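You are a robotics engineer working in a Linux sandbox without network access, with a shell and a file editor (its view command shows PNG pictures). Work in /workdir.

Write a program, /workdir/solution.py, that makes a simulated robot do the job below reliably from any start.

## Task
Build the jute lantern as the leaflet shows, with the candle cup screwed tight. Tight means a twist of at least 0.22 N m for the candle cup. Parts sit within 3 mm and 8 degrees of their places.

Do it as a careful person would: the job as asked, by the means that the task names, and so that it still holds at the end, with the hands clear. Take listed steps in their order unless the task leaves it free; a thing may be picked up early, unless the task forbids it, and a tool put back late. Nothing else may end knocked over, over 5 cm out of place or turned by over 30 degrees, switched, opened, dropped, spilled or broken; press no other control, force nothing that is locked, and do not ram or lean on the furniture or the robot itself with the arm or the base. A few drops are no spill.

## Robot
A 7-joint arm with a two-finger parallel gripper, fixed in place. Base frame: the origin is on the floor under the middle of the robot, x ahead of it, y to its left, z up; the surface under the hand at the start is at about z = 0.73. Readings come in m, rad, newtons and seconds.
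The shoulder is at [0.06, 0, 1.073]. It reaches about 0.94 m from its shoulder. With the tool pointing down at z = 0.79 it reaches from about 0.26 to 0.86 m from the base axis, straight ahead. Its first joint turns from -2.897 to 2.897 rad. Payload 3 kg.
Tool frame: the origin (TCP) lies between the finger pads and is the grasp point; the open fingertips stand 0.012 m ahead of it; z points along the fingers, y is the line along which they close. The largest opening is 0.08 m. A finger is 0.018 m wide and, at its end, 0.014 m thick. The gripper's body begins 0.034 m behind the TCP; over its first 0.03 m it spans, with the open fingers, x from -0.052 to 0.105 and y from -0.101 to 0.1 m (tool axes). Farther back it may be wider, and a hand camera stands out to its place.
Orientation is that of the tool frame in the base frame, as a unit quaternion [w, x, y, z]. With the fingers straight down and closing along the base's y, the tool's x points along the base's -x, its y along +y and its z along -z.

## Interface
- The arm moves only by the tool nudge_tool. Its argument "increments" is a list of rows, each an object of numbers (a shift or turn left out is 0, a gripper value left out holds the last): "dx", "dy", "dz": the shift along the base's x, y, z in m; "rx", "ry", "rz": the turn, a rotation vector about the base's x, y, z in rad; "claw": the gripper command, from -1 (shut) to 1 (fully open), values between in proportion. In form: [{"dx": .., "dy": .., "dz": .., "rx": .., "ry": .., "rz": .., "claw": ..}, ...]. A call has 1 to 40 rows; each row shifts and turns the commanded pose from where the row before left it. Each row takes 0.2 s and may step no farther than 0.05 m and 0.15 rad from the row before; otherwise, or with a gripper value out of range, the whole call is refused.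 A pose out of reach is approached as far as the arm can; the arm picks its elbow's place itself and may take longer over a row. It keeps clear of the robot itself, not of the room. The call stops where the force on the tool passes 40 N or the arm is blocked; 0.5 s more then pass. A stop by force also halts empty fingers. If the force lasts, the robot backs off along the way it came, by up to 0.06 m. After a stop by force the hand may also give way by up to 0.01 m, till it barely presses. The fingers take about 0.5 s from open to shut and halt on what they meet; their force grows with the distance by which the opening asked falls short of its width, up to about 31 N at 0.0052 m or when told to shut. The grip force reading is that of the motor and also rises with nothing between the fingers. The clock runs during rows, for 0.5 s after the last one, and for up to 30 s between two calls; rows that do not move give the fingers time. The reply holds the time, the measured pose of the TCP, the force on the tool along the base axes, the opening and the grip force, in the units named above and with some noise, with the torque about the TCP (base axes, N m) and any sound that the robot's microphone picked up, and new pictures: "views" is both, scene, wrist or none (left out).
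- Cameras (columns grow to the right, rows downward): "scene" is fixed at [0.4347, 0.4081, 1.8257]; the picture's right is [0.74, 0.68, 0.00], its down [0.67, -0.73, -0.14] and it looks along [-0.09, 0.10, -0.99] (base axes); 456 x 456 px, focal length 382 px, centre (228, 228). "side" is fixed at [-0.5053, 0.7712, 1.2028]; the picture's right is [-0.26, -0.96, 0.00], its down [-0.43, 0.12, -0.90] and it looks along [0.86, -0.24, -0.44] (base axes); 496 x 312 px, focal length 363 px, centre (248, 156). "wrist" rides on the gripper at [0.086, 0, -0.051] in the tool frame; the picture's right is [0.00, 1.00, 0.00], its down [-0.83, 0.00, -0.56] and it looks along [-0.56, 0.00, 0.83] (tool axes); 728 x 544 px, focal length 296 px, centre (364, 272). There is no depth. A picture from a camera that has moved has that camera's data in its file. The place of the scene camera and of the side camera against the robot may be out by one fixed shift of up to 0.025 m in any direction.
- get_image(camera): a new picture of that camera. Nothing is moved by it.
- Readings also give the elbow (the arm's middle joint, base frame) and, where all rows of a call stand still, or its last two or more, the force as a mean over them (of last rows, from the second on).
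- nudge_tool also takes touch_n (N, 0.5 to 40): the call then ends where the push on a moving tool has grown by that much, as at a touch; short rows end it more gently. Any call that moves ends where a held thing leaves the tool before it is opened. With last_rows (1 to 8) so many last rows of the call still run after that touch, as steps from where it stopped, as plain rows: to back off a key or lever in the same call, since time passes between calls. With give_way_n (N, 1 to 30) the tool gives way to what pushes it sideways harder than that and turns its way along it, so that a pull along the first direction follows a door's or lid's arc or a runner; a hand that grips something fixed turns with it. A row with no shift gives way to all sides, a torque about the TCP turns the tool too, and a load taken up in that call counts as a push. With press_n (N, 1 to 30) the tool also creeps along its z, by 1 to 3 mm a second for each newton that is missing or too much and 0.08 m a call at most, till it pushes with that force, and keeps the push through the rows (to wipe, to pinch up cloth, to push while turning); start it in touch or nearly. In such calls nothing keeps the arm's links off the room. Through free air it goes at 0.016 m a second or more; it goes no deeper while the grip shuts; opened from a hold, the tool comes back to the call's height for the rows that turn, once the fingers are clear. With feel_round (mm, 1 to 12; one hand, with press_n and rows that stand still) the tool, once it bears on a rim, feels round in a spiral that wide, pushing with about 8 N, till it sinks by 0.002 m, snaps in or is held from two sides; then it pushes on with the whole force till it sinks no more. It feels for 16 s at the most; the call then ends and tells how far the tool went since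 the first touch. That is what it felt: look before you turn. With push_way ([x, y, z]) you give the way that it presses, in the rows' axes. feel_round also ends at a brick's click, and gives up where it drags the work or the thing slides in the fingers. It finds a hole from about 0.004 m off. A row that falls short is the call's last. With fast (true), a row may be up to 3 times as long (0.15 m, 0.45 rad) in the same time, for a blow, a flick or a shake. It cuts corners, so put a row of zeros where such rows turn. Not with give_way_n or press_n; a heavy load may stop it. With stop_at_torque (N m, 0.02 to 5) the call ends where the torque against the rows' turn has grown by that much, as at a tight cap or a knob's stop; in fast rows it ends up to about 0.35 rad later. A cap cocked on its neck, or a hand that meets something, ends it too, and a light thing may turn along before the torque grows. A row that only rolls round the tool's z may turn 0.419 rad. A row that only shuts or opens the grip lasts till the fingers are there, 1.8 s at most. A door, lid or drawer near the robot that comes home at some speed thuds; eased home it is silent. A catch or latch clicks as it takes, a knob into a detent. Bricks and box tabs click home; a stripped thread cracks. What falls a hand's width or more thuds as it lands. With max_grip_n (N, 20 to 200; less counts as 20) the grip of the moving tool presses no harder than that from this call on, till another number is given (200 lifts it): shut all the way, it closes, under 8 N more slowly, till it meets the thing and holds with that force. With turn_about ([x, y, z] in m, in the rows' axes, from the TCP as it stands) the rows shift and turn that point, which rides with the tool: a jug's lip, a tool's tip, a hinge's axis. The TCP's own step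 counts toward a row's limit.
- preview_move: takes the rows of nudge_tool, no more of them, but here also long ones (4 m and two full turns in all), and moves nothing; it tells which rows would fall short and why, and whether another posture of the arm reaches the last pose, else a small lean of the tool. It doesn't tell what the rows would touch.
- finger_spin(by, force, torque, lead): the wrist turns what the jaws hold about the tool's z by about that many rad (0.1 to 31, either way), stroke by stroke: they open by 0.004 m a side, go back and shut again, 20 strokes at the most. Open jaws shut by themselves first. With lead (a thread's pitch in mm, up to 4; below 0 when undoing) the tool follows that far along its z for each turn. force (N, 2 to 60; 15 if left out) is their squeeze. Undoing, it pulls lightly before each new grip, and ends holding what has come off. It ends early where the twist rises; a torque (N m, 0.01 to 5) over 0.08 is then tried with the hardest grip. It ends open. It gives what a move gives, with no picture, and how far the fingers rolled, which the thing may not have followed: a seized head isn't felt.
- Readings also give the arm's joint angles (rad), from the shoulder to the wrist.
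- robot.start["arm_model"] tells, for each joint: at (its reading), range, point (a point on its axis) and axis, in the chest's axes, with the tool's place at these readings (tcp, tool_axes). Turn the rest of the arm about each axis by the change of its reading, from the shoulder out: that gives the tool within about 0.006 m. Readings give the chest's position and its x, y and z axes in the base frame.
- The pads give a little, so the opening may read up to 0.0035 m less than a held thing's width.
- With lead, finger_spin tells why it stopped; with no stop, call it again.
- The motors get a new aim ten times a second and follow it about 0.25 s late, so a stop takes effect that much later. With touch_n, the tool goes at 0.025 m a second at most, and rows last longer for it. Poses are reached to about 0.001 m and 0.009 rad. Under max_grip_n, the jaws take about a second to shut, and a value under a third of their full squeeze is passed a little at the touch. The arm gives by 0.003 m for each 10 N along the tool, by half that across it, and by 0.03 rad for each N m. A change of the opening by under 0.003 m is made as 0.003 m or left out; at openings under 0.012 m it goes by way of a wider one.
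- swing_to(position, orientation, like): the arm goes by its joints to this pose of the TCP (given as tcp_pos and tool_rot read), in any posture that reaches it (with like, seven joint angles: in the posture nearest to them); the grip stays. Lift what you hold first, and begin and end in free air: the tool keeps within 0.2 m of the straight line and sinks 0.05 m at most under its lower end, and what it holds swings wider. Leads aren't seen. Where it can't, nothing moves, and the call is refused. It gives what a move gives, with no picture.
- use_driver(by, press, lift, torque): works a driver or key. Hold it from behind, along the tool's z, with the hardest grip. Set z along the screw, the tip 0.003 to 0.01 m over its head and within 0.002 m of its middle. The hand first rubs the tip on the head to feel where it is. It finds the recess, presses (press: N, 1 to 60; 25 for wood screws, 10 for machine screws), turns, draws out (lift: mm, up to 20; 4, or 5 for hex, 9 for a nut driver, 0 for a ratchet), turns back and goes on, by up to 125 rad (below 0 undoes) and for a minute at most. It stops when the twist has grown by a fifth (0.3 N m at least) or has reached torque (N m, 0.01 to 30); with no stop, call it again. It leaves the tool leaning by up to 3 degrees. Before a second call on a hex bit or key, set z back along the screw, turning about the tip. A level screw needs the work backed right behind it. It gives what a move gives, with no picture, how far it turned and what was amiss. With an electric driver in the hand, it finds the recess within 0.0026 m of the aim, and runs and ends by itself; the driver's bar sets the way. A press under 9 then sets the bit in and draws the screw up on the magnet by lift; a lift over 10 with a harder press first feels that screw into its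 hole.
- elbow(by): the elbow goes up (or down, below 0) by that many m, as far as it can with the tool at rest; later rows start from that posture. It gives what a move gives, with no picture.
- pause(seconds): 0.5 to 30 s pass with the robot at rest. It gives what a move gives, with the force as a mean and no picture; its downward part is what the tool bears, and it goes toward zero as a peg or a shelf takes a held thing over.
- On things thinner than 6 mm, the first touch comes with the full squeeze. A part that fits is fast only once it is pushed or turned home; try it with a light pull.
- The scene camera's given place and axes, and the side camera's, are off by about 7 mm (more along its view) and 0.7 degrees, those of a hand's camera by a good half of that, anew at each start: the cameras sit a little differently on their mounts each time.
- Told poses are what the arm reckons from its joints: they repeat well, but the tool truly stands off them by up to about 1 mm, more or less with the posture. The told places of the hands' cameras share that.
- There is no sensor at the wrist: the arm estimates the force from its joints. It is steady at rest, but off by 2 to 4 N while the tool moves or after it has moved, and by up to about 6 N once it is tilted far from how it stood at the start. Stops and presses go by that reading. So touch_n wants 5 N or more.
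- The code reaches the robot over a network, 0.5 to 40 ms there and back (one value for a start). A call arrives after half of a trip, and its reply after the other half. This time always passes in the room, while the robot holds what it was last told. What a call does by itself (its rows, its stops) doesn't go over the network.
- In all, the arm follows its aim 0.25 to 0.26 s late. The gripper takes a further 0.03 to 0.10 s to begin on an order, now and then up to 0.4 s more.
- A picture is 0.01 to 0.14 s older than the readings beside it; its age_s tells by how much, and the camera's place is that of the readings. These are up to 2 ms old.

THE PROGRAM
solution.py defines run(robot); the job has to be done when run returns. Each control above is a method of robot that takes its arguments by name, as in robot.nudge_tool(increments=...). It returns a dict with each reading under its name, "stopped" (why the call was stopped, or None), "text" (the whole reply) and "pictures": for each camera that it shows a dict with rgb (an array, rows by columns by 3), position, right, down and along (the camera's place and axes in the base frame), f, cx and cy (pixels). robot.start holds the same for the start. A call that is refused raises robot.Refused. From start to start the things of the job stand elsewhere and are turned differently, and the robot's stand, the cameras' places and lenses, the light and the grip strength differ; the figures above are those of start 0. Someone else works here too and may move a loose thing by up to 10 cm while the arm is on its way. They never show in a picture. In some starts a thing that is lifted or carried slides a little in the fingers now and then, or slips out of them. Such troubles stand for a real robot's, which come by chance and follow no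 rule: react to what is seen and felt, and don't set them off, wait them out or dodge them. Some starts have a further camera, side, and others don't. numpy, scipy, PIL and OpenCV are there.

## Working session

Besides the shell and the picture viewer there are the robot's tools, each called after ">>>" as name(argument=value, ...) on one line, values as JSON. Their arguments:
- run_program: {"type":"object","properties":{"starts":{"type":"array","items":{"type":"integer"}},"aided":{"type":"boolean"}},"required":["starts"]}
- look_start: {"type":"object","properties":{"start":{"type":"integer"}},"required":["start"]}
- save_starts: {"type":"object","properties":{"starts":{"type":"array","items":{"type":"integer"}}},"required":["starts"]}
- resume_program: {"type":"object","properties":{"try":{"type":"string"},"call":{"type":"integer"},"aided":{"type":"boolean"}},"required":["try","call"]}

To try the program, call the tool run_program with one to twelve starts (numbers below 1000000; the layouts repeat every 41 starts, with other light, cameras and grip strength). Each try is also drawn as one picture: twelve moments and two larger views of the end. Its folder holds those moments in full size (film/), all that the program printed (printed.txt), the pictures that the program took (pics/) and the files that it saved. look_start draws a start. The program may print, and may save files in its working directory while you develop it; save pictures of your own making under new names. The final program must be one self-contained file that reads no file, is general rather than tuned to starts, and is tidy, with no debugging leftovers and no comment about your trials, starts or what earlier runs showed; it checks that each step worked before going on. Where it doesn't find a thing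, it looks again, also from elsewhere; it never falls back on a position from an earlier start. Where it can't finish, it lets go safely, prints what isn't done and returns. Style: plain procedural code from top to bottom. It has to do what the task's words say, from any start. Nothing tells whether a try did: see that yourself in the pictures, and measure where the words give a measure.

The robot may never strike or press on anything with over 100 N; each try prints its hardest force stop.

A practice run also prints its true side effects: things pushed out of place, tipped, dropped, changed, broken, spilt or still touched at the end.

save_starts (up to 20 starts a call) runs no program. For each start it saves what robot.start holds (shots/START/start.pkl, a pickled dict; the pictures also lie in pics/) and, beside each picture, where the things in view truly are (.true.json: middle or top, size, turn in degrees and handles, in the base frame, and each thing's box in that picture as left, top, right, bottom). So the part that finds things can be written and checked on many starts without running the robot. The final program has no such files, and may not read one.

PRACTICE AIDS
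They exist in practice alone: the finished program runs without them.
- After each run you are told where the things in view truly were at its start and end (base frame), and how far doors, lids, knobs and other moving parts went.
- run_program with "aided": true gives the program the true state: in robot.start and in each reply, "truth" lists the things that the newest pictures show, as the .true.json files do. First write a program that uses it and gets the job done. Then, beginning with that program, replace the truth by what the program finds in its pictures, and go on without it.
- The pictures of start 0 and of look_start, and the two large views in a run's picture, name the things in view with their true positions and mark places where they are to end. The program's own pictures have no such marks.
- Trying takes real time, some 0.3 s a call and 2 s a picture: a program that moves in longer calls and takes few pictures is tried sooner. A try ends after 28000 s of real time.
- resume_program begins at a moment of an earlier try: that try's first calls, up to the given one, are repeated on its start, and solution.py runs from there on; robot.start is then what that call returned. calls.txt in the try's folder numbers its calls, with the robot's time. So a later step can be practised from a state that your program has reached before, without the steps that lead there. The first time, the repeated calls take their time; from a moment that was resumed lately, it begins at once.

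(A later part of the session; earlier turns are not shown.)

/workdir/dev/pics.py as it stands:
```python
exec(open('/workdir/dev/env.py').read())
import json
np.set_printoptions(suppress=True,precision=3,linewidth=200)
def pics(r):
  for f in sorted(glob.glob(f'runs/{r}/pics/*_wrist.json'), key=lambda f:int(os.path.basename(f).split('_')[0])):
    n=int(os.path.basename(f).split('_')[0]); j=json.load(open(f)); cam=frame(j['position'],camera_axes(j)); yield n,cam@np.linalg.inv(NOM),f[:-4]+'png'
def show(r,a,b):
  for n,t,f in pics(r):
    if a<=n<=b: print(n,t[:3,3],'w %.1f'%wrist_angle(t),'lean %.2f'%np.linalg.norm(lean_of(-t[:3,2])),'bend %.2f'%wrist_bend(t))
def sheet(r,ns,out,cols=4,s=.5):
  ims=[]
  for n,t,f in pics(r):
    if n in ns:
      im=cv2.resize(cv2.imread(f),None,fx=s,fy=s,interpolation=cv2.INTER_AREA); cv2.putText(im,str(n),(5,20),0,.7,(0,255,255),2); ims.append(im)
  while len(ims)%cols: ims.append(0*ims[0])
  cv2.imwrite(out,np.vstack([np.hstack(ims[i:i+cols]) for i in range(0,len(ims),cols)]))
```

View /workdir/runs/085_start206/film.png

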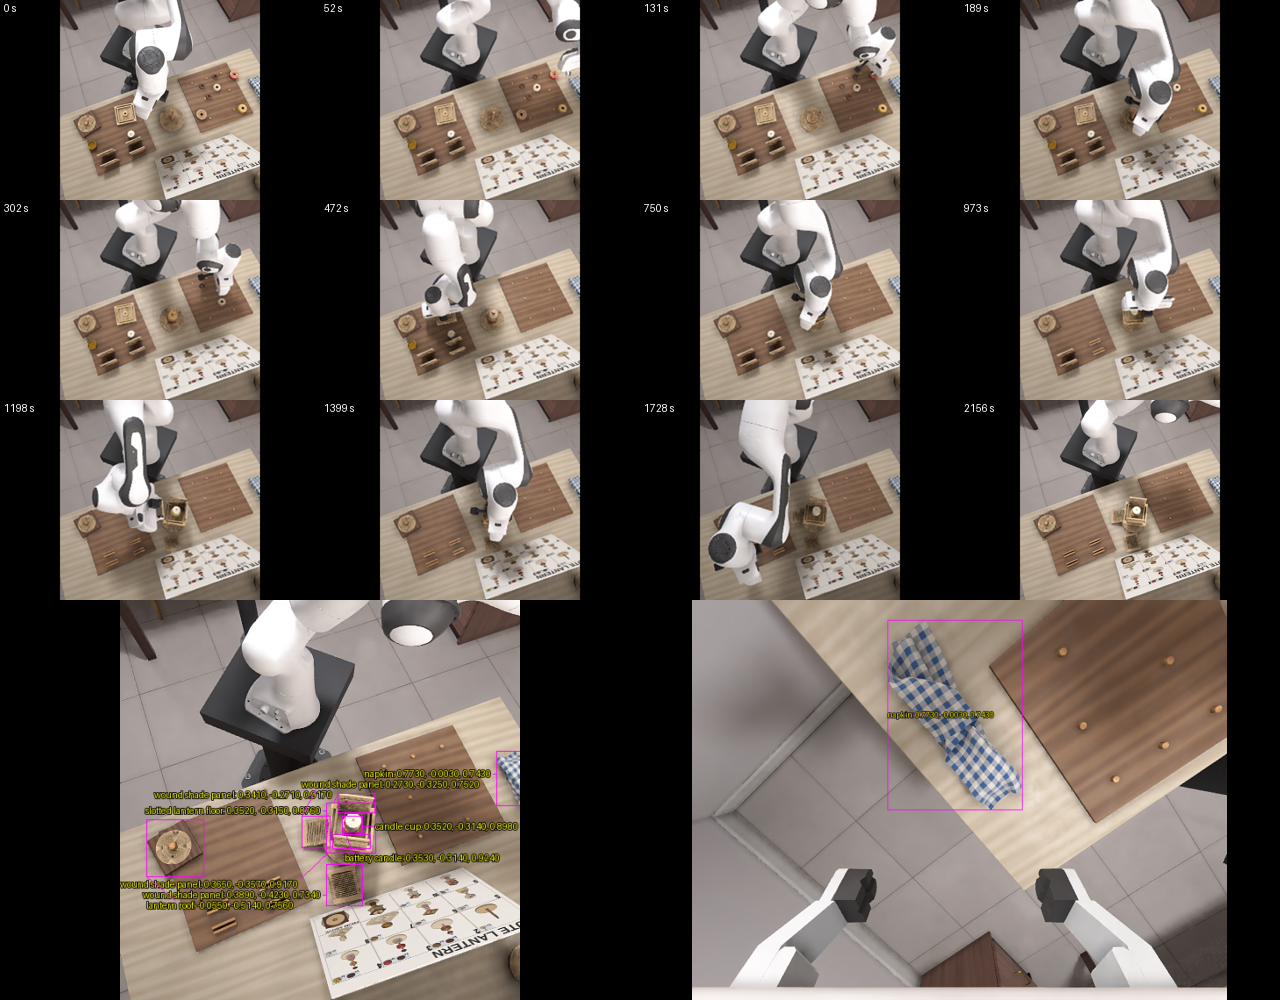

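```bash
cd /workdir && cat src/70_place.py src/90_run.py
```

```text
# ---------------------------------------------------------------- putting a part on the lantern

def locate(w, views):
    """Measures where the lantern stands: by its floor once that is on, before by its foot and rod.

    The roof in the hand leaves little of the floor in sight, so then only a clear shift is believed.
    """
    parts = built(w)
    views = [without(view, parts[len(RINGS) + 1:] + ([thing(w.held.kind, view.tool @ w.held.pose)] if w.held else []))
             for view in views]
    if len(parts) > len(RINGS):
        seat = w.built[len(RINGS)].pose
        pose, edges = max((fit(views, FLOOR.form, w.foot @ upright([0, 0, 0], yaw) @ seat,
                               [0.002, 0.002, 0.001, 0.003, 0.003, 0.02], (5, 3, 2, 1.5, 1, 1))
                           for yaw in (0, 0.08, -0.08, -0.16, -0.24)), key=lambda entry: entry[1])
        pose = pose @ np.linalg.inv(seat)
    else:
        stack = BASE + sum(item.kind.height for item in parts)
        rod = [(0.0069, stack + 0.002, SHOULDER - 0.001)] * 2 * (stack < SHOULDER - 0.01)
        form = shape(ring(0.0647, 0.022)[::4], ring(0.0021, STUD), ring(0.0061, SHOULDER), light=0.4,
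                     barrels=rod + [(0.0029, TENON + 0.001, STUD - 0.002)] * 4)
        pose, edges = fit(views, form, w.foot, [0.002, 0.002, 0.001, 0.002, 0.002, 0], (5, 3, 2, 1.5, 1, 1))
    if edges < 0.2:
        raise Trouble("the lantern is not where it was")
    if not (w.held and w.held.kind is ROOF and np.linalg.norm(apply(pose - w.foot, UP * TENON)) < 0.004):
        w.foot = pose


def measure_tenon(w):
    """Turns the foot's frame so that it is square with the tenon."""
    top, side, views = apply(w.foot, UP * TENON), side_of(w.foot[:3, 3]), []
    for yaw in side + np.arange(8) * np.pi / 16 - 0.2:
        travel(w, frame(top + 0.04 * heading(yaw) + UP * 0.002, hand(yaw)), 0.08)
        views.append(snap(w))
    locate(w, views)
    w.foot = max((fit(views, SQUARE, w.foot @ upright([0, 0, 0], yaw), [0.0002] * 3 + [0, 0, 0.1], (2, 1.5, 1, 1))
                  for yaw in np.arange(0, np.pi / 2, 0.13)), key=lambda entry: entry[1])[0]


def beside(w, over):
    """A pose level with this one from which the camera sees the lantern past the part in the hand."""
    if w.held.kind is not FLOOR:
        return shifted(over, -0.06 * unit(over[:3, 0] * [1, 1, 0]))
    way = apply(w.foot, UP * SHOULDER) - (over @ w.mount)[:3, 3]
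    sights = [over[:3, :3] @ [-0.1, side * 0.42, 1] for side in (-1, 1)]
    return min((shifted(over, way - sight * way[2] / sight[2]) for sight in sights), key=strain)


def line_up(w, seats, gap, near):
    """Brings the held part over the handiest of its seats (poses in the foot's frame) and measures both.

    They are measured gap apart and end near apart. Gives the seat and the tool's pose for it. The floor hides the
    rod from the camera, so with it in the hand it is only checked that the lantern stands where it was measured.
    """
    def tool_for(seat):
        return w.foot @ seat @ np.linalg.inv(w.held.pose)

    seat = w.aim = min(seats, key=lambda seat: strain(tool_for(seat)))
    over = shifted(tool_for(seat), UP * gap)
    travel(w, within_reach(beside(w, over)))
    first = snap(w)
    go(w, over, step=0.015)
    second = snap(w)
    check_grip(w, second)
    if w.held.kind is not FLOOR:
        locate(w, [first, second])
    elif not shows(w, first, WHITE, built(w)[-1].pose):
        raise Trouble("the lantern is not where it was")
    for height in gap, near:
        go(w, shifted(tool_for(seat), UP * height), step=0.005)
    return seat, tool_for(seat)


def shows(w, view, kind, pose):
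    """Whether the picture shows the part within 3 mm of this pose."""
    play = 0.0002 if any(kind is other for other in RINGS + [CUP]) else 0.001
    slack = [play, play, 0.002, 0.01, 0.01, 0.03 * bool(kind.period)]
    found, edges = fit([view], kind.form, pose, slack, (4, 3, 2, 1.5, 1))
    return (edges > 0.28 and likeness(w, view, kind, found) > (0.07 if kind is DISC or kind is CUP else 0.5)
            and np.linalg.norm(apply(found, UP * kind.face) - apply(pose, UP * kind.face)) < 0.003)


def shows_seated(w, view, kind, pose):
    """Whether the picture shows the part on its seat. A panel may lean in its slot, but not stand inside of it."""
    def edges_at(place):
        return max(fit([view], kind.form, place @ frame([0, 0, 0], turn([lean, 0, 0])),
                       [0.0005, 0.0005, 0.002, 0.01, 0.005, 0.01], (3, 2, 1.5, 1))[1] for lean in (0, 0.055, -0.055))

    if kind is not PANEL:
        return shows(w, view, kind, pose)
    inwards = unit((w.foot - pose)[:3, 3] * [1, 1, 0])
    return edges_at(pose) > max(0.38, edges_at(shifted(pose, 0.011 * inwards + UP * 0.0025)) - 0.06)


def look_at(w, kind, pose, yaw, distance):
    """A picture of a part's place on the lantern, with the camera looking towards yaw."""
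    top = apply(pose, UP * kind.face)
    travel(w, lifted_clear(w, facing(w, hand(yaw), top, distance, 0.6), 0.08, [thing(kind, pose)]), 0.08)
    return snap(w)


def is_seated(w, kind, seat):
    """Looks, from up to three sides, whether the part is on its seat."""
    pose, side = w.foot @ seat, side_of(w.foot[:3, 3])
    return any(shows_seated(w, look_at(w, kind, pose, yaw, 0.17), kind, pose)
               for yaw in (yaw_of(w.tool[:3, :3] @ FLIP), side, side + 1.6))


def stuck_on_lantern(w, kind, seat):
    """A list with the part in it, if it has stayed on the lantern beside or above its seat."""
    pose, side = w.foot @ seat, side_of(w.foot[:3, 3])
    views = [look_at(w, kind, pose, side + turn_by, 0.22) for turn_by in (2.0, 1.0, 0.0, -1.0)]
    places = [apply(pose, UP * rise) for rise in np.arange(0, max(0.02, TENON - seat[2, 3]), 0.016)]
    return [item for item in rummage(w, views, kind, 0.42, places)
            if all(shows(w, view, kind, item.pose) for view in views)]


def confirm(w, kind, seat):
    if not is_seated(w, kind, seat):
        raise Trouble(f"the {kind.name} is not on its seat")
    w.built.append(thing(kind, seat))
    w.aim = None


def thread_ring(w, kind):
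    """Takes a drum or disc as far down the rod as the hand can follow, and lets it slide home."""
    pick(w, kind)
    height = BASE + sum(item.kind.height for item in w.built)
    seat, goal = line_up(w, turns(UP * height, 16), STUD - height + 0.03, STUD - height + 0.004)
    lowest = max(goal[2, 3], apply(w.foot, UP * STUD)[2] - 0.03)
    mouth = goal[2, 3] + SHOULDER - height - lowest
    tries = [frame(shift) for shift in spiral(12, 0.0012)]
    insert(w, at_height(goal, lowest), mouth, mouth - 0.005, tries, at_least=mouth + 0.005)
    let_go(w)
    confirm(w, kind, seat)


def fit_floor(w, kind):
    measure_tenon(w)
    pick(w, kind)
    seat, goal = line_up(w, turns(UP * SHOULDER, 4), 0.06, STUD - SHOULDER + 0.004)
    tries = [upright(shift, yaw) for yaw in (0, 0.06, -0.06) for shift in spiral(12, 0.0006)]
    insert(w, shifted(goal, -UP * 0.002), TENON - SHOULDER + 0.002, 0.005, tries)
    let_go(w)
    confirm(w, kind, seat)


def set_cup(w, kind):
    """Stands the cup on the start of the stud's thread."""
    pick(w, kind)
    seat, goal = line_up(w, turns(UP * (TENON + 0.0045), 16), 0.045, 0.013)
    insert(w, shifted(goal, -UP * 0.004), 0.011, 0.007, [frame(shift) for shift in spiral(12, 0.0012)])
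    let_go(w)
    confirm(w, kind, seat)


def straddle_cup(w, turn_by):
    """Brings the open fingers round the cup, upright and centred on the stud."""
    centre = apply(w.foot, UP * (TENON + CUP.grip + 0.002))
    pose = frame(centre, hand(side_of(centre) + turn_by))
    if np.linalg.norm(w.tool[:3, 3] - centre) > 0.01:
        travel(w, shifted(pose, UP * 0.04), 0.06)
        locate(w, [snap(w)])
        pose[:2, 3] = apply(w.foot, UP * TENON)[:2]
    go(w, pose, step=0.012, opening=0.06)


def spin_cup(w):
    """Spins the cup down its thread until it meets the floor."""
    for _ in range(9):
        if w.spun < THREAD:
            straddle_cup(w, 0.8)
            angle = min(6.3, THREAD + 0.1 - w.spun)
            reply = take_reply(w, w.robot.finger_spin(by=angle, force=20, torque=0.2, lead=1.0))
            w.spun = THREAD if "twist" in (reply["stopped"] or "") else w.spun + abs(reply.get("fingers rolled", 0))


def wring_cup(w, start):
    """Turns the cup on by one stroke, pressing lightly; tells whether the whole lantern has turned along with it.

    Pressed onto the table like this, the lantern only turns under about twice the twist that is asked for.
    """
    straddle_cup(w, 2.6)
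    grip(w, 0.0)
    stopped = move(w, shifted(w.tool, -UP * 0.002), 0.001)
    for count in range(17):
        locate(w, [snap(w)])
        tight = wrap(start - yaw_of(w.foot[:3, :3])) > 0.24
        if tight or stopped or count == 16:
            break
        stopped = follow(w, [frame(w.tool[:3, 3], turn(-UP * angle) @ w.tool[:3, :3]) for angle in (0.05, 0.1, 0.15)])
    grip(w, 0.06)
    return tight


def tighten_cup(w, kind):
    spin_cup(w)
    locate(w, [snap(w)])
    start, seat = yaw_of(w.foot[:3, :3]), upright(UP * TENON)
    tight = any(wring_cup(w, start) for _ in range(5))
    go(w, shifted(w.tool, UP * 0.035), step=0.01)
    if not (tight and is_seated(w, kind, seat)):
        raise Trouble("the candle cup does not come tight")
    w.built[-1].pose, w.tight = seat, True


def set_candle(w, kind):
    pick(w, kind)
    seat, goal = line_up(w, turns(UP * (TENON + 0.0115), 16), 0.04, 0.019)
    insert(w, shifted(goal, -UP * 0.003), 0.016, 0.007, [frame(shift) for shift in spiral(15, 0.001)])
    let_go(w)
    confirm(w, kind, seat)


ON_END = frame([0, 0.0035, 0.045], turn([0, 0, np.pi / 2]) @ turn([0, -np.pi / 2, 0]))


def free_slots(w):
    """The seats of the empty slots, the handiest for a hand that holds its panel at a slant first."""
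    def cost(seat):
        tool = w.foot @ seat @ ON_END @ grasp(LAID, *ASLANT)
        return strain(shifted(tool, UP * 0.06)) + strain(tool) + 0.2 * abs(wrist_bend(tool) - 0.8)

    seats = [pose @ upright([SLOT, 0, 0], np.pi / 2) for pose in turns(UP * (SHOULDER + 0.0055), 4)]
    return sorted((seat for seat in seats if not is_built(w, PANEL, w.foot @ seat)), key=cost)


def slot_in_aslant(w, seat):
    """Stands a panel that is held by its edges in its slot, with the hand outside the lantern."""
    def tool_for(out, up):
        return w.foot @ seat @ frame([0, -out, up]) @ ON_END @ np.linalg.inv(w.held.pose)

    w.aim = seat
    travel(w, tool_for(0.025, 0.04))
    first = snap(w)
    go(w, tool_for(0.01, 0.022), step=0.005)
    second = snap(w)
    check_grip(w, second)
    locate(w, [first, second])
    go(w, tool_for(0.006, 0.019), step=0.005)
    tries = [frame((w.foot @ seat)[:3, 1] * 0.0005 * k) for k in sorted(range(-9, 10), key=abs)]
    insert(w, tool_for(0, -0.001), 0.016, 0.008, tries)
    w.held = None
    grip(w, 0.08)
    go(w, w.tool @ frame([0, 0, -0.04]), step=0.008)


def steady_panel(w):
    """Lets a panel come to rest upright between the nearly closed fingers."""
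    grip(w, 0.0085)
    take_reply(w, w.robot.pause(seconds=1.5))


def set_panel(w, kind):
    """Slots in a panel. The slots that suit a fallen one are kept till last."""
    pick(w, kind)
    slots = free_slots(w)
    if w.held.kind is LAID:
        seat = slots[0]
        slot_in_aslant(w, seat)
    else:
        seat, goal = line_up(w, [slots[-1] @ way for way in turns([0, 0, 0], 2)], 0.1, 0.019)
        insert(w, shifted(goal, -UP * 0.001), 0.014, 0.008, [frame(shift) for shift in spiral(25, 0.0007)])
        steady_panel(w)
        let_go(w)
    confirm(w, kind, seat)


def leans(w, view, pose):
    """Whether a panel leans in its slot. Seen from above, an upright one has its light top beside its dark inside."""
    top, inwards = apply(pose, PANEL.paint), unit((w.foot - pose)[:3, 3] * [1, 1, 0])
    return np.mean(colour_of(view, top) - colour_of(view, top + 0.005 * inwards)) < 0.27


def look_into(w):
    """A picture from over the lantern. As the panels hide its floor, cup and candle tell whether it has shifted."""
    view = look_down(w, w.foot[:3, 3], 0.8, 0.45)
    pose, edges = fit([view], CORE, w.foot, [0.002, 0.002, 0.0003, 0, 0, 0], (5, 3, 2, 1.5, 1, 1))
    if edges > 0.4 and np.linalg.norm((pose - w.foot)[:3, 3]) > 0.0015:
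        w.foot = pose
    return view


def leaning_panels(w):
    """The places of the panels that lean. One that has left its slot counts as unbuilt again."""
    view = look_into(w)
    for index, item in enumerate(w.built):
        doubtful = item.kind is PANEL and not shows_seated(w, view, PANEL, w.foot @ item.pose)
        if doubtful and not is_seated(w, PANEL, item.pose):
            w.aim = w.built.pop(index).pose
            raise Trouble("a panel has left its slot")
    return [item.pose for item in built(w) if item.kind is PANEL and leans(w, view, item.pose)]


def right_panels(w):
    """Brings each panel that leans upright, and looks again."""
    for _ in range(3):
        places = leaning_panels(w)
        if not places:
            return
        for place in places:
            goal = shifted(min((place @ grasp(PANEL, yaw) for yaw in (0, np.pi)), key=strain), UP * 0.012)
            travel(w, shifted(goal, UP * 0.025), 0.026)
            if feel(w, goal):
                steady_panel(w)
                grip(w, 0.016)
            go(w, shifted(goal, UP * 0.03), step=0.005)


def leave_at(w, goal):
    """Eases the tool onto the goal, correcting what the arm misses it by, and lets go there."""
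    for _ in range(3):
        if np.hypot(*(w.tool - goal)[:2, 3]) > 0.0004:
            feel(w, goal, 0.0005)
    let_go(w)


def roof_offset(w, place):
    """How far the roof lies beside its place, measured from two sides."""
    views = [look_at(w, ROOF, place, side_of(place[:3, 3]) + turn_by, 0.17) for turn_by in (0, 1.6)]
    pose, edges = fit(views, ROOF.form, place, [0.002] * 3 + [0.01, 0.01, 0.03], (8, 6, 4, 3, 2, 1.5, 1))
    if edges < 0.28:
        raise Trouble("the roof is not on its seat")
    return apply(pose - place, UP * ROOF.face) * [1, 1, 0]


def set_roof(w, kind):
    """Lowers the roof over the panels. It has play there, so it is shifted by its knob until it lies in the middle."""
    right_panels(w)
    pick(w, kind)
    seat, goal = line_up(w, turns(UP * (SHOULDER + 0.0875), 4), 0.04, 0.015)
    insert(w, shifted(goal, -UP * 0.003), 0.012, 0.007, [frame(shift) for shift in spiral(12, 0.002)])
    held, opening = w.held, kind.width + 0.016
    leave_at(w, goal)
    for _ in range(3):
        offset = roof_offset(w, w.foot @ seat)
        if np.linalg.norm(offset) < 0.0013:
            break
        travel(w, shifted(goal, UP * 0.03), opening)
        feel(w, goal)
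        close_on(w, kind, opening)
        w.held, goal = held, shifted(goal, -offset)
        leave_at(w, goal)
    confirm(w, kind, seat)


# ---------------------------------------------------------------- the job

STEPS = ([("find", FOOT, get_bearings)] + [("thread", kind, thread_ring) for kind in RINGS]
         + [("fit", FLOOR, fit_floor), ("put on", CUP, set_cup), ("tighten", CUP, tighten_cup)]
         + [("put in", CANDLE, set_candle)] + [("slot in", PANEL, set_panel)] * 4 + [("put on", ROOF, set_roof)])


def free_hand(w):
    """Sets down what the hand holds, opens it and takes it up out of the way."""
    if w.held:
        feel(w, shifted(w.tool, UP * 0.04))
        set_down(w, [w.held.home])
    grip(w, min(0.08, w.width + 0.01))
    feel(w, within_reach(at_height(w.tool, max(w.tool[2, 3] + 0.01, 1.03))), 0.005)
    mend_posture(w)


def recover(w, kind):
    """Gets ready for another attempt: looks whether the part has come to rest on the lantern, and forgets the rest."""
    if w.held:
        w.aim = None
    free_hand(w)
    w.loose = []
    if w.found:
        find_lantern_again(w)
    if w.aim is not None:
        if is_seated(w, kind, w.aim):
            w.built.append(thing(kind, w.aim))
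        else:
            w.loose = stuck_on_lantern(w, kind, w.aim)
        w.aim = w.aim if w.loose else None


def steps_left(w):
    return STEPS[w.found + len(w.built) + w.tight:]


def build(w):
    """Does the steps in their order. After a setback it goes on from how things stand, up to eight times a step."""
    setbacks, troubled = [], False
    while steps_left(w) and setbacks.count(len(steps_left(w))) < 8:
        _, kind, step = steps_left(w)[0]
        try:
            (recover if troubled else step)(w, kind)
            troubled = False
        except (Trouble, w.robot.Refused) as trouble:
            print(f"Setback: {trouble}.")
            setbacks.append(len(steps_left(w)))
            troubled = True


def withdraw(w):
    """Frees the hand at the end. A part that cannot be taken back to its place is lowered onto what is under it."""
    try:
        free_hand(w)
    except Trouble:
        if w.held:
            feel(w, at_height(w.tool, BOARD))
            let_go(w)
        free_hand(w)


def run(robot):
    w = SimpleNamespace(robot=robot, found=False, spun=0.0, tight=False, held=None, aim=None, foot=frame([0, 0, 0]),
                        built=[], loose=[], fixed=[], taken=[], mistaken=[], leaflet=np.zeros((0, 3)))
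    picture = take_reply(w, robot.start)["pictures"]["wrist"]
    w.mount = w.told_mount = np.linalg.inv(w.tool) @ frame(picture["position"], camera_axes(picture))
    build(w)
    try:
        withdraw(w)
    except (Trouble, robot.Refused) as trouble:
        print(f"The hand is not clear, because {trouble}.")
    undone = [f"{verb} the {kind.name}" for verb, kind, _ in steps_left(w)]
    print(f"Not done: {', '.join(undone)}." if undone else "The lantern is built.")
```

```bash
cd /workdir && python3 -c "
exec(open('dev/pics.py').read()); show('085_start206',100,260)"
```

```text
103 [ 0.34  -0.316  0.877] w -0.1 lean 0.00 bend 0.47
108 [0.602 0.114 0.827] w 0.0 lean 0.03 bend 0.51
110 [0.57  0.065 0.795] w 0.1 lean 0.01 bend 0.39
116 [0.57  0.066 0.76 ] w 0.1 lean 0.00 bend 0.32
122 [ 0.404 -0.323  0.947] w -0.2 lean 0.01 bend 0.71
124 [ 0.344 -0.315  0.948] w -0.1 lean 0.01 bend 0.70
134 [ 0.339 -0.316  0.894] w -0.1 lean 0.00 bend 0.52
139 [ 0.528 -0.071  0.802] w 0.1 lean 0.02 bend 0.31
141 [ 0.482 -0.114  0.784] w -0.0 lean 0.01 bend 0.23
146 [ 0.481 -0.115  0.753] w -0.0 lean 0.00 bend 0.15
152 [ 0.402 -0.307  0.94 ] w 0.1 lean 0.01 bend 0.68
154 [ 0.343 -0.314  0.94 ] w 0.2 lean 0.00 bend 0.66
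163 [ 0.34  -0.317  0.904] w 0.2 lean 0.00 bend 0.56
167 [ 0.722 -0.08   0.822] w -0.2 lean 0.03 bend 0.68
169 [ 0.669 -0.109  0.793] w -0.1 lean 0.06 bend 0.49
175 [ 0.669 -0.109  0.757] w -0.1 lean 0.01 bend 0.52
181 [ 0.404 -0.307  0.946] w 0.1 lean 0.00 bend 0.70
183 [ 0.344 -0.314  0.945] w 0.2 lean 0.01 bend 0.69
195 [ 0.339 -0.318  0.923] w 0.2 lean 0.01 bend 0.62
199 [ 0.482 -0.039  0.803] w -0.2 lean 0.03 bend 0.22
202 [ 0.426 -0.069  0.784] w -0.1 lean 0.00 bend 0.13
207 [ 0.425 -0.07   0.753] w -0.1 lean 0.01 bend 0.04
212 [ 0.404 -0.307  0.94 ] w 0.1 lean 0.00 bend 0.69
215 [ 0.343 -0.314  0.94 ] w 0.2 lean 0.00 bend 0.67
223 [ 0.34  -0.318  0.933] w 0.2 lean 0.01 bend 0.65
228 [ 0.55  -0.005  0.818] w -0.0 lean 0.02 bend 0.37
237 [ 0.382 -0.318  1.018] w -0.1 lean 0.35 bend 1.23
240 [ 0.084 -0.593  1.017] w -0.0 lean 0.35 bend 1.36
243 [ 0.177 -0.45   1.018] w 1.5 lean 0.35 bend 0.59
247 [ 0.565 -0.135  1.018] w -0.0 lean 0.34 bend 1.27
250 [ 0.608 -0.034  1.018] w 1.6 lean 0.35 bend 0.60
254 [ 0.613 -0.087  0.817] w -0.1 lean 0.02 bend 0.52
256 [ 0.555 -0.118  0.796] w -0.0 lean 0.01 bend 0.38
```

```bash
cd /workdir && python3 -c "
exec(open('dev/pics.py').read()); show('085_start206',480,2000)" | cut -c1-70
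```

```text
480 [ 0.344 -0.314  0.905] w 1.0 lean 0.01 bend 0.55
482 [ 0.344 -0.314  0.905] w 0.9 lean 0.01 bend 0.55
484 [ 0.344 -0.314  0.905] w 0.7 lean 0.01 bend 0.55
486 [ 0.344 -0.315  0.904] w 0.6 lean 0.00 bend 0.56
488 [ 0.344 -0.314  0.904] w 0.5 lean 0.00 bend 0.56
490 [ 0.344 -0.314  0.904] w 0.3 lean 0.00 bend 0.56
494 [ 0.341 -0.317  0.995] w 0.3 lean 0.00 bend 0.83
497 [ 0.214 -0.501  0.86 ] w -0.3 lean 0.37 bend 0.03
499 [ 0.184 -0.47   0.827] w -0.3 lean 0.40 bend -0.13
504 [ 0.184 -0.471  0.772] w -0.3 lean 0.35 bend -0.18
512 [ 0.401 -0.308  0.974] w 0.0 lean 0.35 bend 0.47
514 [ 0.341 -0.315  0.974] w 0.2 lean 0.35 bend 0.52
522 [ 0.34  -0.317  1.023] w 0.1 lean 0.00 bend 0.92
525 [ 0.257 -0.459  0.909] w 1.2 lean 0.01 bend 0.62
527 [ 0.216 -0.499  0.863] w 1.3 lean 0.01 bend 0.54
532 [ 0.216 -0.5    0.813] w 1.3 lean 0.01 bend 0.43
537 [ 0.376 -0.248  1.047] w 0.4 lean 0.01 bend 0.99
539 [ 0.324 -0.276  1.046] w 0.5 lean 0.01 bend 1.00
550 [ 0.321 -0.281  1.047] w 0.5 lean 0.01 bend 1.01
553 [ 0.294 -0.493  0.908] w 1.1 lean 0.01 bend 0.67
555 [ 0.254 -0.534  0.863] w 1.2 lean 0.01 bend 0.61
560 [ 0.252 -0.533  0.813] w 1.3 lean 0.01 bend 0.50
565 [ 0.411 -0.347  1.046] w -1.1 lean 0.00 bend 0.98
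567 [ 0.383 -0.294  1.046] w -1.1 lean 0.01 bend 0.99
578 [ 0.379 -0.291  1.047] w -1.1 lean 0.00 bend 0.98
581 [ 0.162 -0.561  0.908] w 1.4 lean 0.01 bend 0.69
583 [ 0.121 -0.602  0.863] w 1.5 lean 0.01 bend 0.66
588 [ 0.121 -0.602  0.813] w 1.5 lean 0.00 bend 0.58
593 [ 0.417 -0.324  1.047] w 0.4 lean 0.00 bend 0.99
595 [ 0.365 -0.352  1.046] w 0.5 lean 0.00 bend 0.98
605 [ 0.362 -0.356  1.046] w 0.6 lean 0.00 bend 0.97
609 [ 0.199 -0.595  0.909] w 1.4 lean 0.02 bend 0.74
611 [ 0.157 -0.636  0.863] w 1.4 lean 0.01 bend 0.75
616 [ 0.158 -0.637  0.814] w 1.4 lean 0.00 bend 0.66
624 [ 0.381 -0.319  1.018] w -0.0 lean 0.35 bend 1.24
626 [ 0.302 -0.337  1.047] w 0.1 lean 0.00 bend 0.99
628 [ 0.302 -0.333  1.047] w -0.7 lean 0.00 bend 0.99
631 [ 0.305 -0.339  1.047] w 0.9 lean 0.00 bend 0.98
633 [ 0.295 -0.365  1.088] w 1.4 lean 0.00 bend 1.09
635 [ 0.275 -0.342  1.088] w 0.4 lean 0.00 bend 1.11
637 [ 0.283 -0.311  1.087] w -0.7 lean 0.00 bend 1.12
639 [ 0.313 -0.302  1.088] w -1.8 lean 0.00 bend 1.11
642 [ 0.084 -0.593  1.018] w -0.0 lean 0.35 bend 1.36
646 [ 0.178 -0.449  1.018] w 1.5 lean 0.35 bend 0.59
649 [ 0.566 -0.134  1.017] w -0.0 lean 0.35 bend 1.27
654 [ 0.607 -0.034  1.018] w 1.5 lean 0.35 bend 0.61
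657 [ 0.338 -0.393  0.937] w 1.3 lean 0.11 bend 0.81
661 [ 0.305 -0.455  0.803] w 1.5 lean 0.10 bend 0.37
663 [ 0.304 -0.457  0.783] w 1.5 lean 0.10 bend 0.50
674 [ 0.306 -0.457  0.754] w 1.4 lean 0.10 bend 0.45
686 [ 0.175 -0.458  0.827] w -0.3 lean 0.70 bend 1.27
688 [ 0.128 -0.41   0.785] w -0.2 lean 0.70 bend 1.07
693 [ 0.128 -0.411  0.755] w -0.2 lean 0.70 bend 1.01
698 [ 0.273 -0.352  0.987] w 0.7 lean 0.87 bend 1.02
700 [ 0.287 -0.346  0.969] w 0.7 lean 0.87 bend 0.93
741 [ 0.305 -0.33   1.048] w 0.4 lean 0.00 bend 0.99
743 [ 0.387 -0.317  1.098] w -0.1 lean 0.35 bend 1.44
746 [ 0.361 -0.358  1.048] w 0.0 lean 0.00 bend 0.98
748 [ 0.36  -0.354  1.047] w -0.7 lean 0.00 bend 0.98
751 [ 0.363 -0.36   1.048] w 0.8 lean 0.00 bend 0.98
756 [ 0.389 -0.317  1.017] w -0.0 lean 0.35 bend 1.23
758 [ 0.392 -0.35   1.047] w -0.0 lean 0.00 bend 0.99
760 [ 0.392 -0.345  1.048] w -0.8 lean 0.00 bend 0.99
763 [ 0.395 -0.352  1.047] w 0.9 lean 0.00 bend 0.99
765 [ 0.389 -0.379  1.089] w 1.3 lean 0.01 bend 1.09
767 [ 0.364 -0.358  1.089] w 0.3 lean 0.01 bend 1.10
769 [ 0.371 -0.326  1.089] w -0.7 lean 0.01 bend 1.09
771 [ 0.4   -0.314  1.089] w -1.8 lean 0.00 bend 1.09
774 [ 0.413 -0.389  1.005] w -1.3 lean 0.50 bend 1.49
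778 [ 0.385 -0.279  0.997] w -1.4 lean 0.00 bend 0.84
783 [ 0.385 -0.279  0.948] w -1.4 lean 0.00 bend 0.69
788 [ 0.43  -0.338  1.047] w 0.2 lean 0.00 bend 0.99
791 [ 0.372 -0.354  1.048] w 0.3 lean 0.00 bend 0.98
881 [ 0.419 -0.307  1.017] w -0.1 lean 0.35 bend 1.24
884 [ 0.106 -0.589  1.017] w -0.0 lean 0.35 bend 1.35
887 [ 0.197 -0.445  1.017] w 1.5 lean 0.35 bend 0.59
891 [ 0.586 -0.131  1.018] w -0.0 lean 0.35 bend 1.29
896 [ 0.627 -0.033  1.018] w 1.6 lean 0.35 bend 0.62
899 [ 0.197 -0.597  0.908] w 1.4 lean 0.00 bend 0.78
901 [ 0.156 -0.637  0.863] w 1.4 lean 0.00 bend 0.73
906 [ 0.156 -0.637  0.814] w 1.4 lean 0.01 bend 0.66
911 [ 0.434 -0.337  1.047] w 0.2 lean 0.01 bend 0.98
913 [ 0.377 -0.352  1.047] w 0.3 lean 0.01 bend 0.97
1004 [ 0.401 -0.314  1.017] w -0.1 lean 0.35 bend 1.24
1007 [ 0.094 -0.593  1.018] w -0.0 lean 0.35 bend 1.36
1010 [ 0.187 -0.449  1.017] w 1.5 lean 0.35 bend 0.59
1013 [ 0.575 -0.134  1.018] w -0.0 lean 0.35 bend 1.29
1016 [ 0.617 -0.036  1.018] w 1.6 lean 0.35 bend 0.61
1020 [ 0.196 -0.596  0.909] w 1.4 lean 0.01 bend 0.76
1022 [ 0.157 -0.637  0.863] w 1.4 lean 0.01 bend 0.73
1027 [ 0.157 -0.636  0.813] w 1.4 lean 0.01 bend 0.64
1032 [ 0.423 -0.339  1.047] w 0.2 lean 0.01 bend 1.00
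1034 [ 0.365 -0.356  1.047] w 0.3 lean 0.01 bend 0.99
1044 [ 0.362 -0.36   1.048] w 0.4 lean 0.00 bend 0.99
1046 [ 0.39  -0.318  1.098] w -0.1 lean 0.34 bend 1.43
1048 [ 0.39  -0.305  1.048] w -0.1 lean 0.00 bend 0.99
1050 [ 0.39  -0.302  1.048] w -0.9 lean 0.01 bend 0.99
1053 [ 0.393 -0.308  1.048] w 0.7 lean 0.00 bend 0.98
1058 [ 0.391 -0.317  1.018] w -0.1 lean 0.35 bend 1.23
1060 [ 0.39  -0.305  1.047] w -0.1 lean 0.00 bend 0.98
1062 [ 0.391 -0.301  1.048] w -0.9 lean 0.00 bend 0.98
1065 [ 0.394 -0.307  1.047] w 0.7 lean 0.01 bend 0.97
1067 [ 0.384 -0.334  1.088] w 1.2 lean 0.00 bend 1.10
1069 [ 0.363 -0.311  1.089] w 0.2 lean 0.00 bend 1.10
1071 [ 0.371 -0.28   1.089] w -0.9 lean 0.00 bend 1.10
1073 [ 0.402 -0.27   1.089] w -2.0 lean 0.00 bend 1.10
1077 [ 0.094 -0.593  1.018] w -0.0 lean 0.35 bend 1.36
1080 [ 0.186 -0.449  1.017] w 1.5 lean 0.35 bend 0.59
1083 [ 0.574 -0.135  1.017] w -0.0 lean 0.35 bend 1.29
1086 [ 0.617 -0.035  1.018] w 1.5 lean 0.35 bend 0.62
1091 [ 0.39  -0.317  1.018] w -0.1 lean 0.35 bend 1.24
1094 [ 0.094 -0.592  1.017] w -0.0 lean 0.35 bend 1.36
1097 [ 0.187 -0.449  1.018] w 1.5 lean 0.35 bend 0.59
1100 [ 0.574 -0.135  1.018] w -0.0 lean 0.35 bend 1.29
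1103 [ 0.616 -0.035  1.017] w 1.6 lean 0.35 bend 0.61
1107 [ 0.602 -0.156  1.018] w 2.1 lean 0.35 bend 0.47
1110 [ 0.55  -0.048  1.018] w -0.8 lean 0.35 bend 1.36
1113 [ 0.315 -0.215  1.018] w 0.7 lean 0.35 bend 1.03
1116 [ 0.06  -0.474  1.018] w -0.8 lean 0.35 bend 1.34
1119 [ 0.185 -0.536  1.018] w 2.1 lean 0.35 bend 0.47
1122 [ 0.294 -0.314  0.992] w 0.7 lean 0.46 bend 0.79
1127 [ 0.39  -0.318  1.017] w -0.1 lean 0.35 bend 1.23
1130 [ 0.094 -0.593  1.018] w -0.0 lean 0.35 bend 1.36
1133 [ 0.186 -0.449  1.018] w 1.5 lean 0.35 bend 0.59
1136 [ 0.576 -0.134  1.017] w -0.0 lean 0.35 bend 1.28
1139 [ 0.617 -0.035  1.018] w 1.5 lean 0.35 bend 0.62
1143 [ 0.601 -0.155  1.017] w 2.1 lean 0.35 bend 0.47
1146 [ 0.549 -0.047  1.018] w -0.8 lean 0.35 bend 1.35
1149 [ 0.316 -0.215  1.018] w 0.7 lean 0.36 bend 1.04
1152 [ 0.061 -0.474  1.018] w -0.8 lean 0.35 bend 1.34
1155 [ 0.185 -0.536  1.017] w 2.1 lean 0.35 bend 0.46
1158 [-0.022 -0.685  1.018] w 0.7 lean 0.35 bend 1.17
1161 [ 0.39  -0.342  1.018] w 2.1 lean 0.35 bend 0.45
1164 [0.765 0.085 1.018] w 0.7 lean 0.35 bend 1.21
```

```bash
cd /workdir && python3 -c "
exec(open('dev/pics.py').read()); sheet('085_start206',[605,624,693,698,700,741,743,746,756,758,774,778],'/tmp/a.png',cols=3,s=.62)"; sed -n '696,745p' runs/085_start206/calls.txt | cut -c1-170
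```

```text
696 1271.5 s nudge_tool
697 1273.8 s nudge_tool
698 1274.5 s nudge_tool
699 1275.2 s nudge_tool
700 1277.0 s nudge_tool
701 1277.7 s nudge_tool
702 1279.5 s nudge_tool
703 1280.2 s nudge_tool
704 1283.2 s nudge_tool
705 1283.9 s nudge_tool
706 1284.6 s nudge_tool
707 1285.8 s nudge_tool
708 1286.5 s nudge_tool
709 1288.7 s nudge_tool
710 1289.4 s nudge_tool
711 1291.6 s nudge_tool
712 1292.3 s nudge_tool
713 1294.5 s nudge_tool
714 1295.2 s nudge_tool
715 1305.7 s nudge_tool
716 1306.4 s nudge_tool
717 1307.1 s nudge_tool
718 1308.4 s nudge_tool
719 1309.7 s nudge_tool
720 1310.4 s nudge_tool
721 1311.1 s nudge_tool
722 1311.9 s nudge_tool
723 1316.2 s nudge_tool
724 1317.3 s nudge_tool
725 1318.7 s nudge_tool
726 1319.3 s nudge_tool
727 1321.1 s nudge_tool
728 1322.4 s nudge_tool
729 1325.3 s nudge_tool
730 1326.0 s nudge_tool
731 1326.7 s nudge_tool
732 1328.3 s nudge_tool
733 1329.0 s nudge_tool
734 1329.9 s nudge_tool
735 1333.8 s nudge_tool
736 1334.6 s nudge_tool
737 1337.4 s nudge_tool
738 1338.1 s nudge_tool
739 1339.0 s nudge_tool
740 1341.4 s nudge_tool
741 1342.1 s nudge_tool
742 1343.0 s nudge_tool
743 1344.8 s nudge_tool
744 1345.5 s nudge_tool
745 1346.4 s nudge_tool
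```

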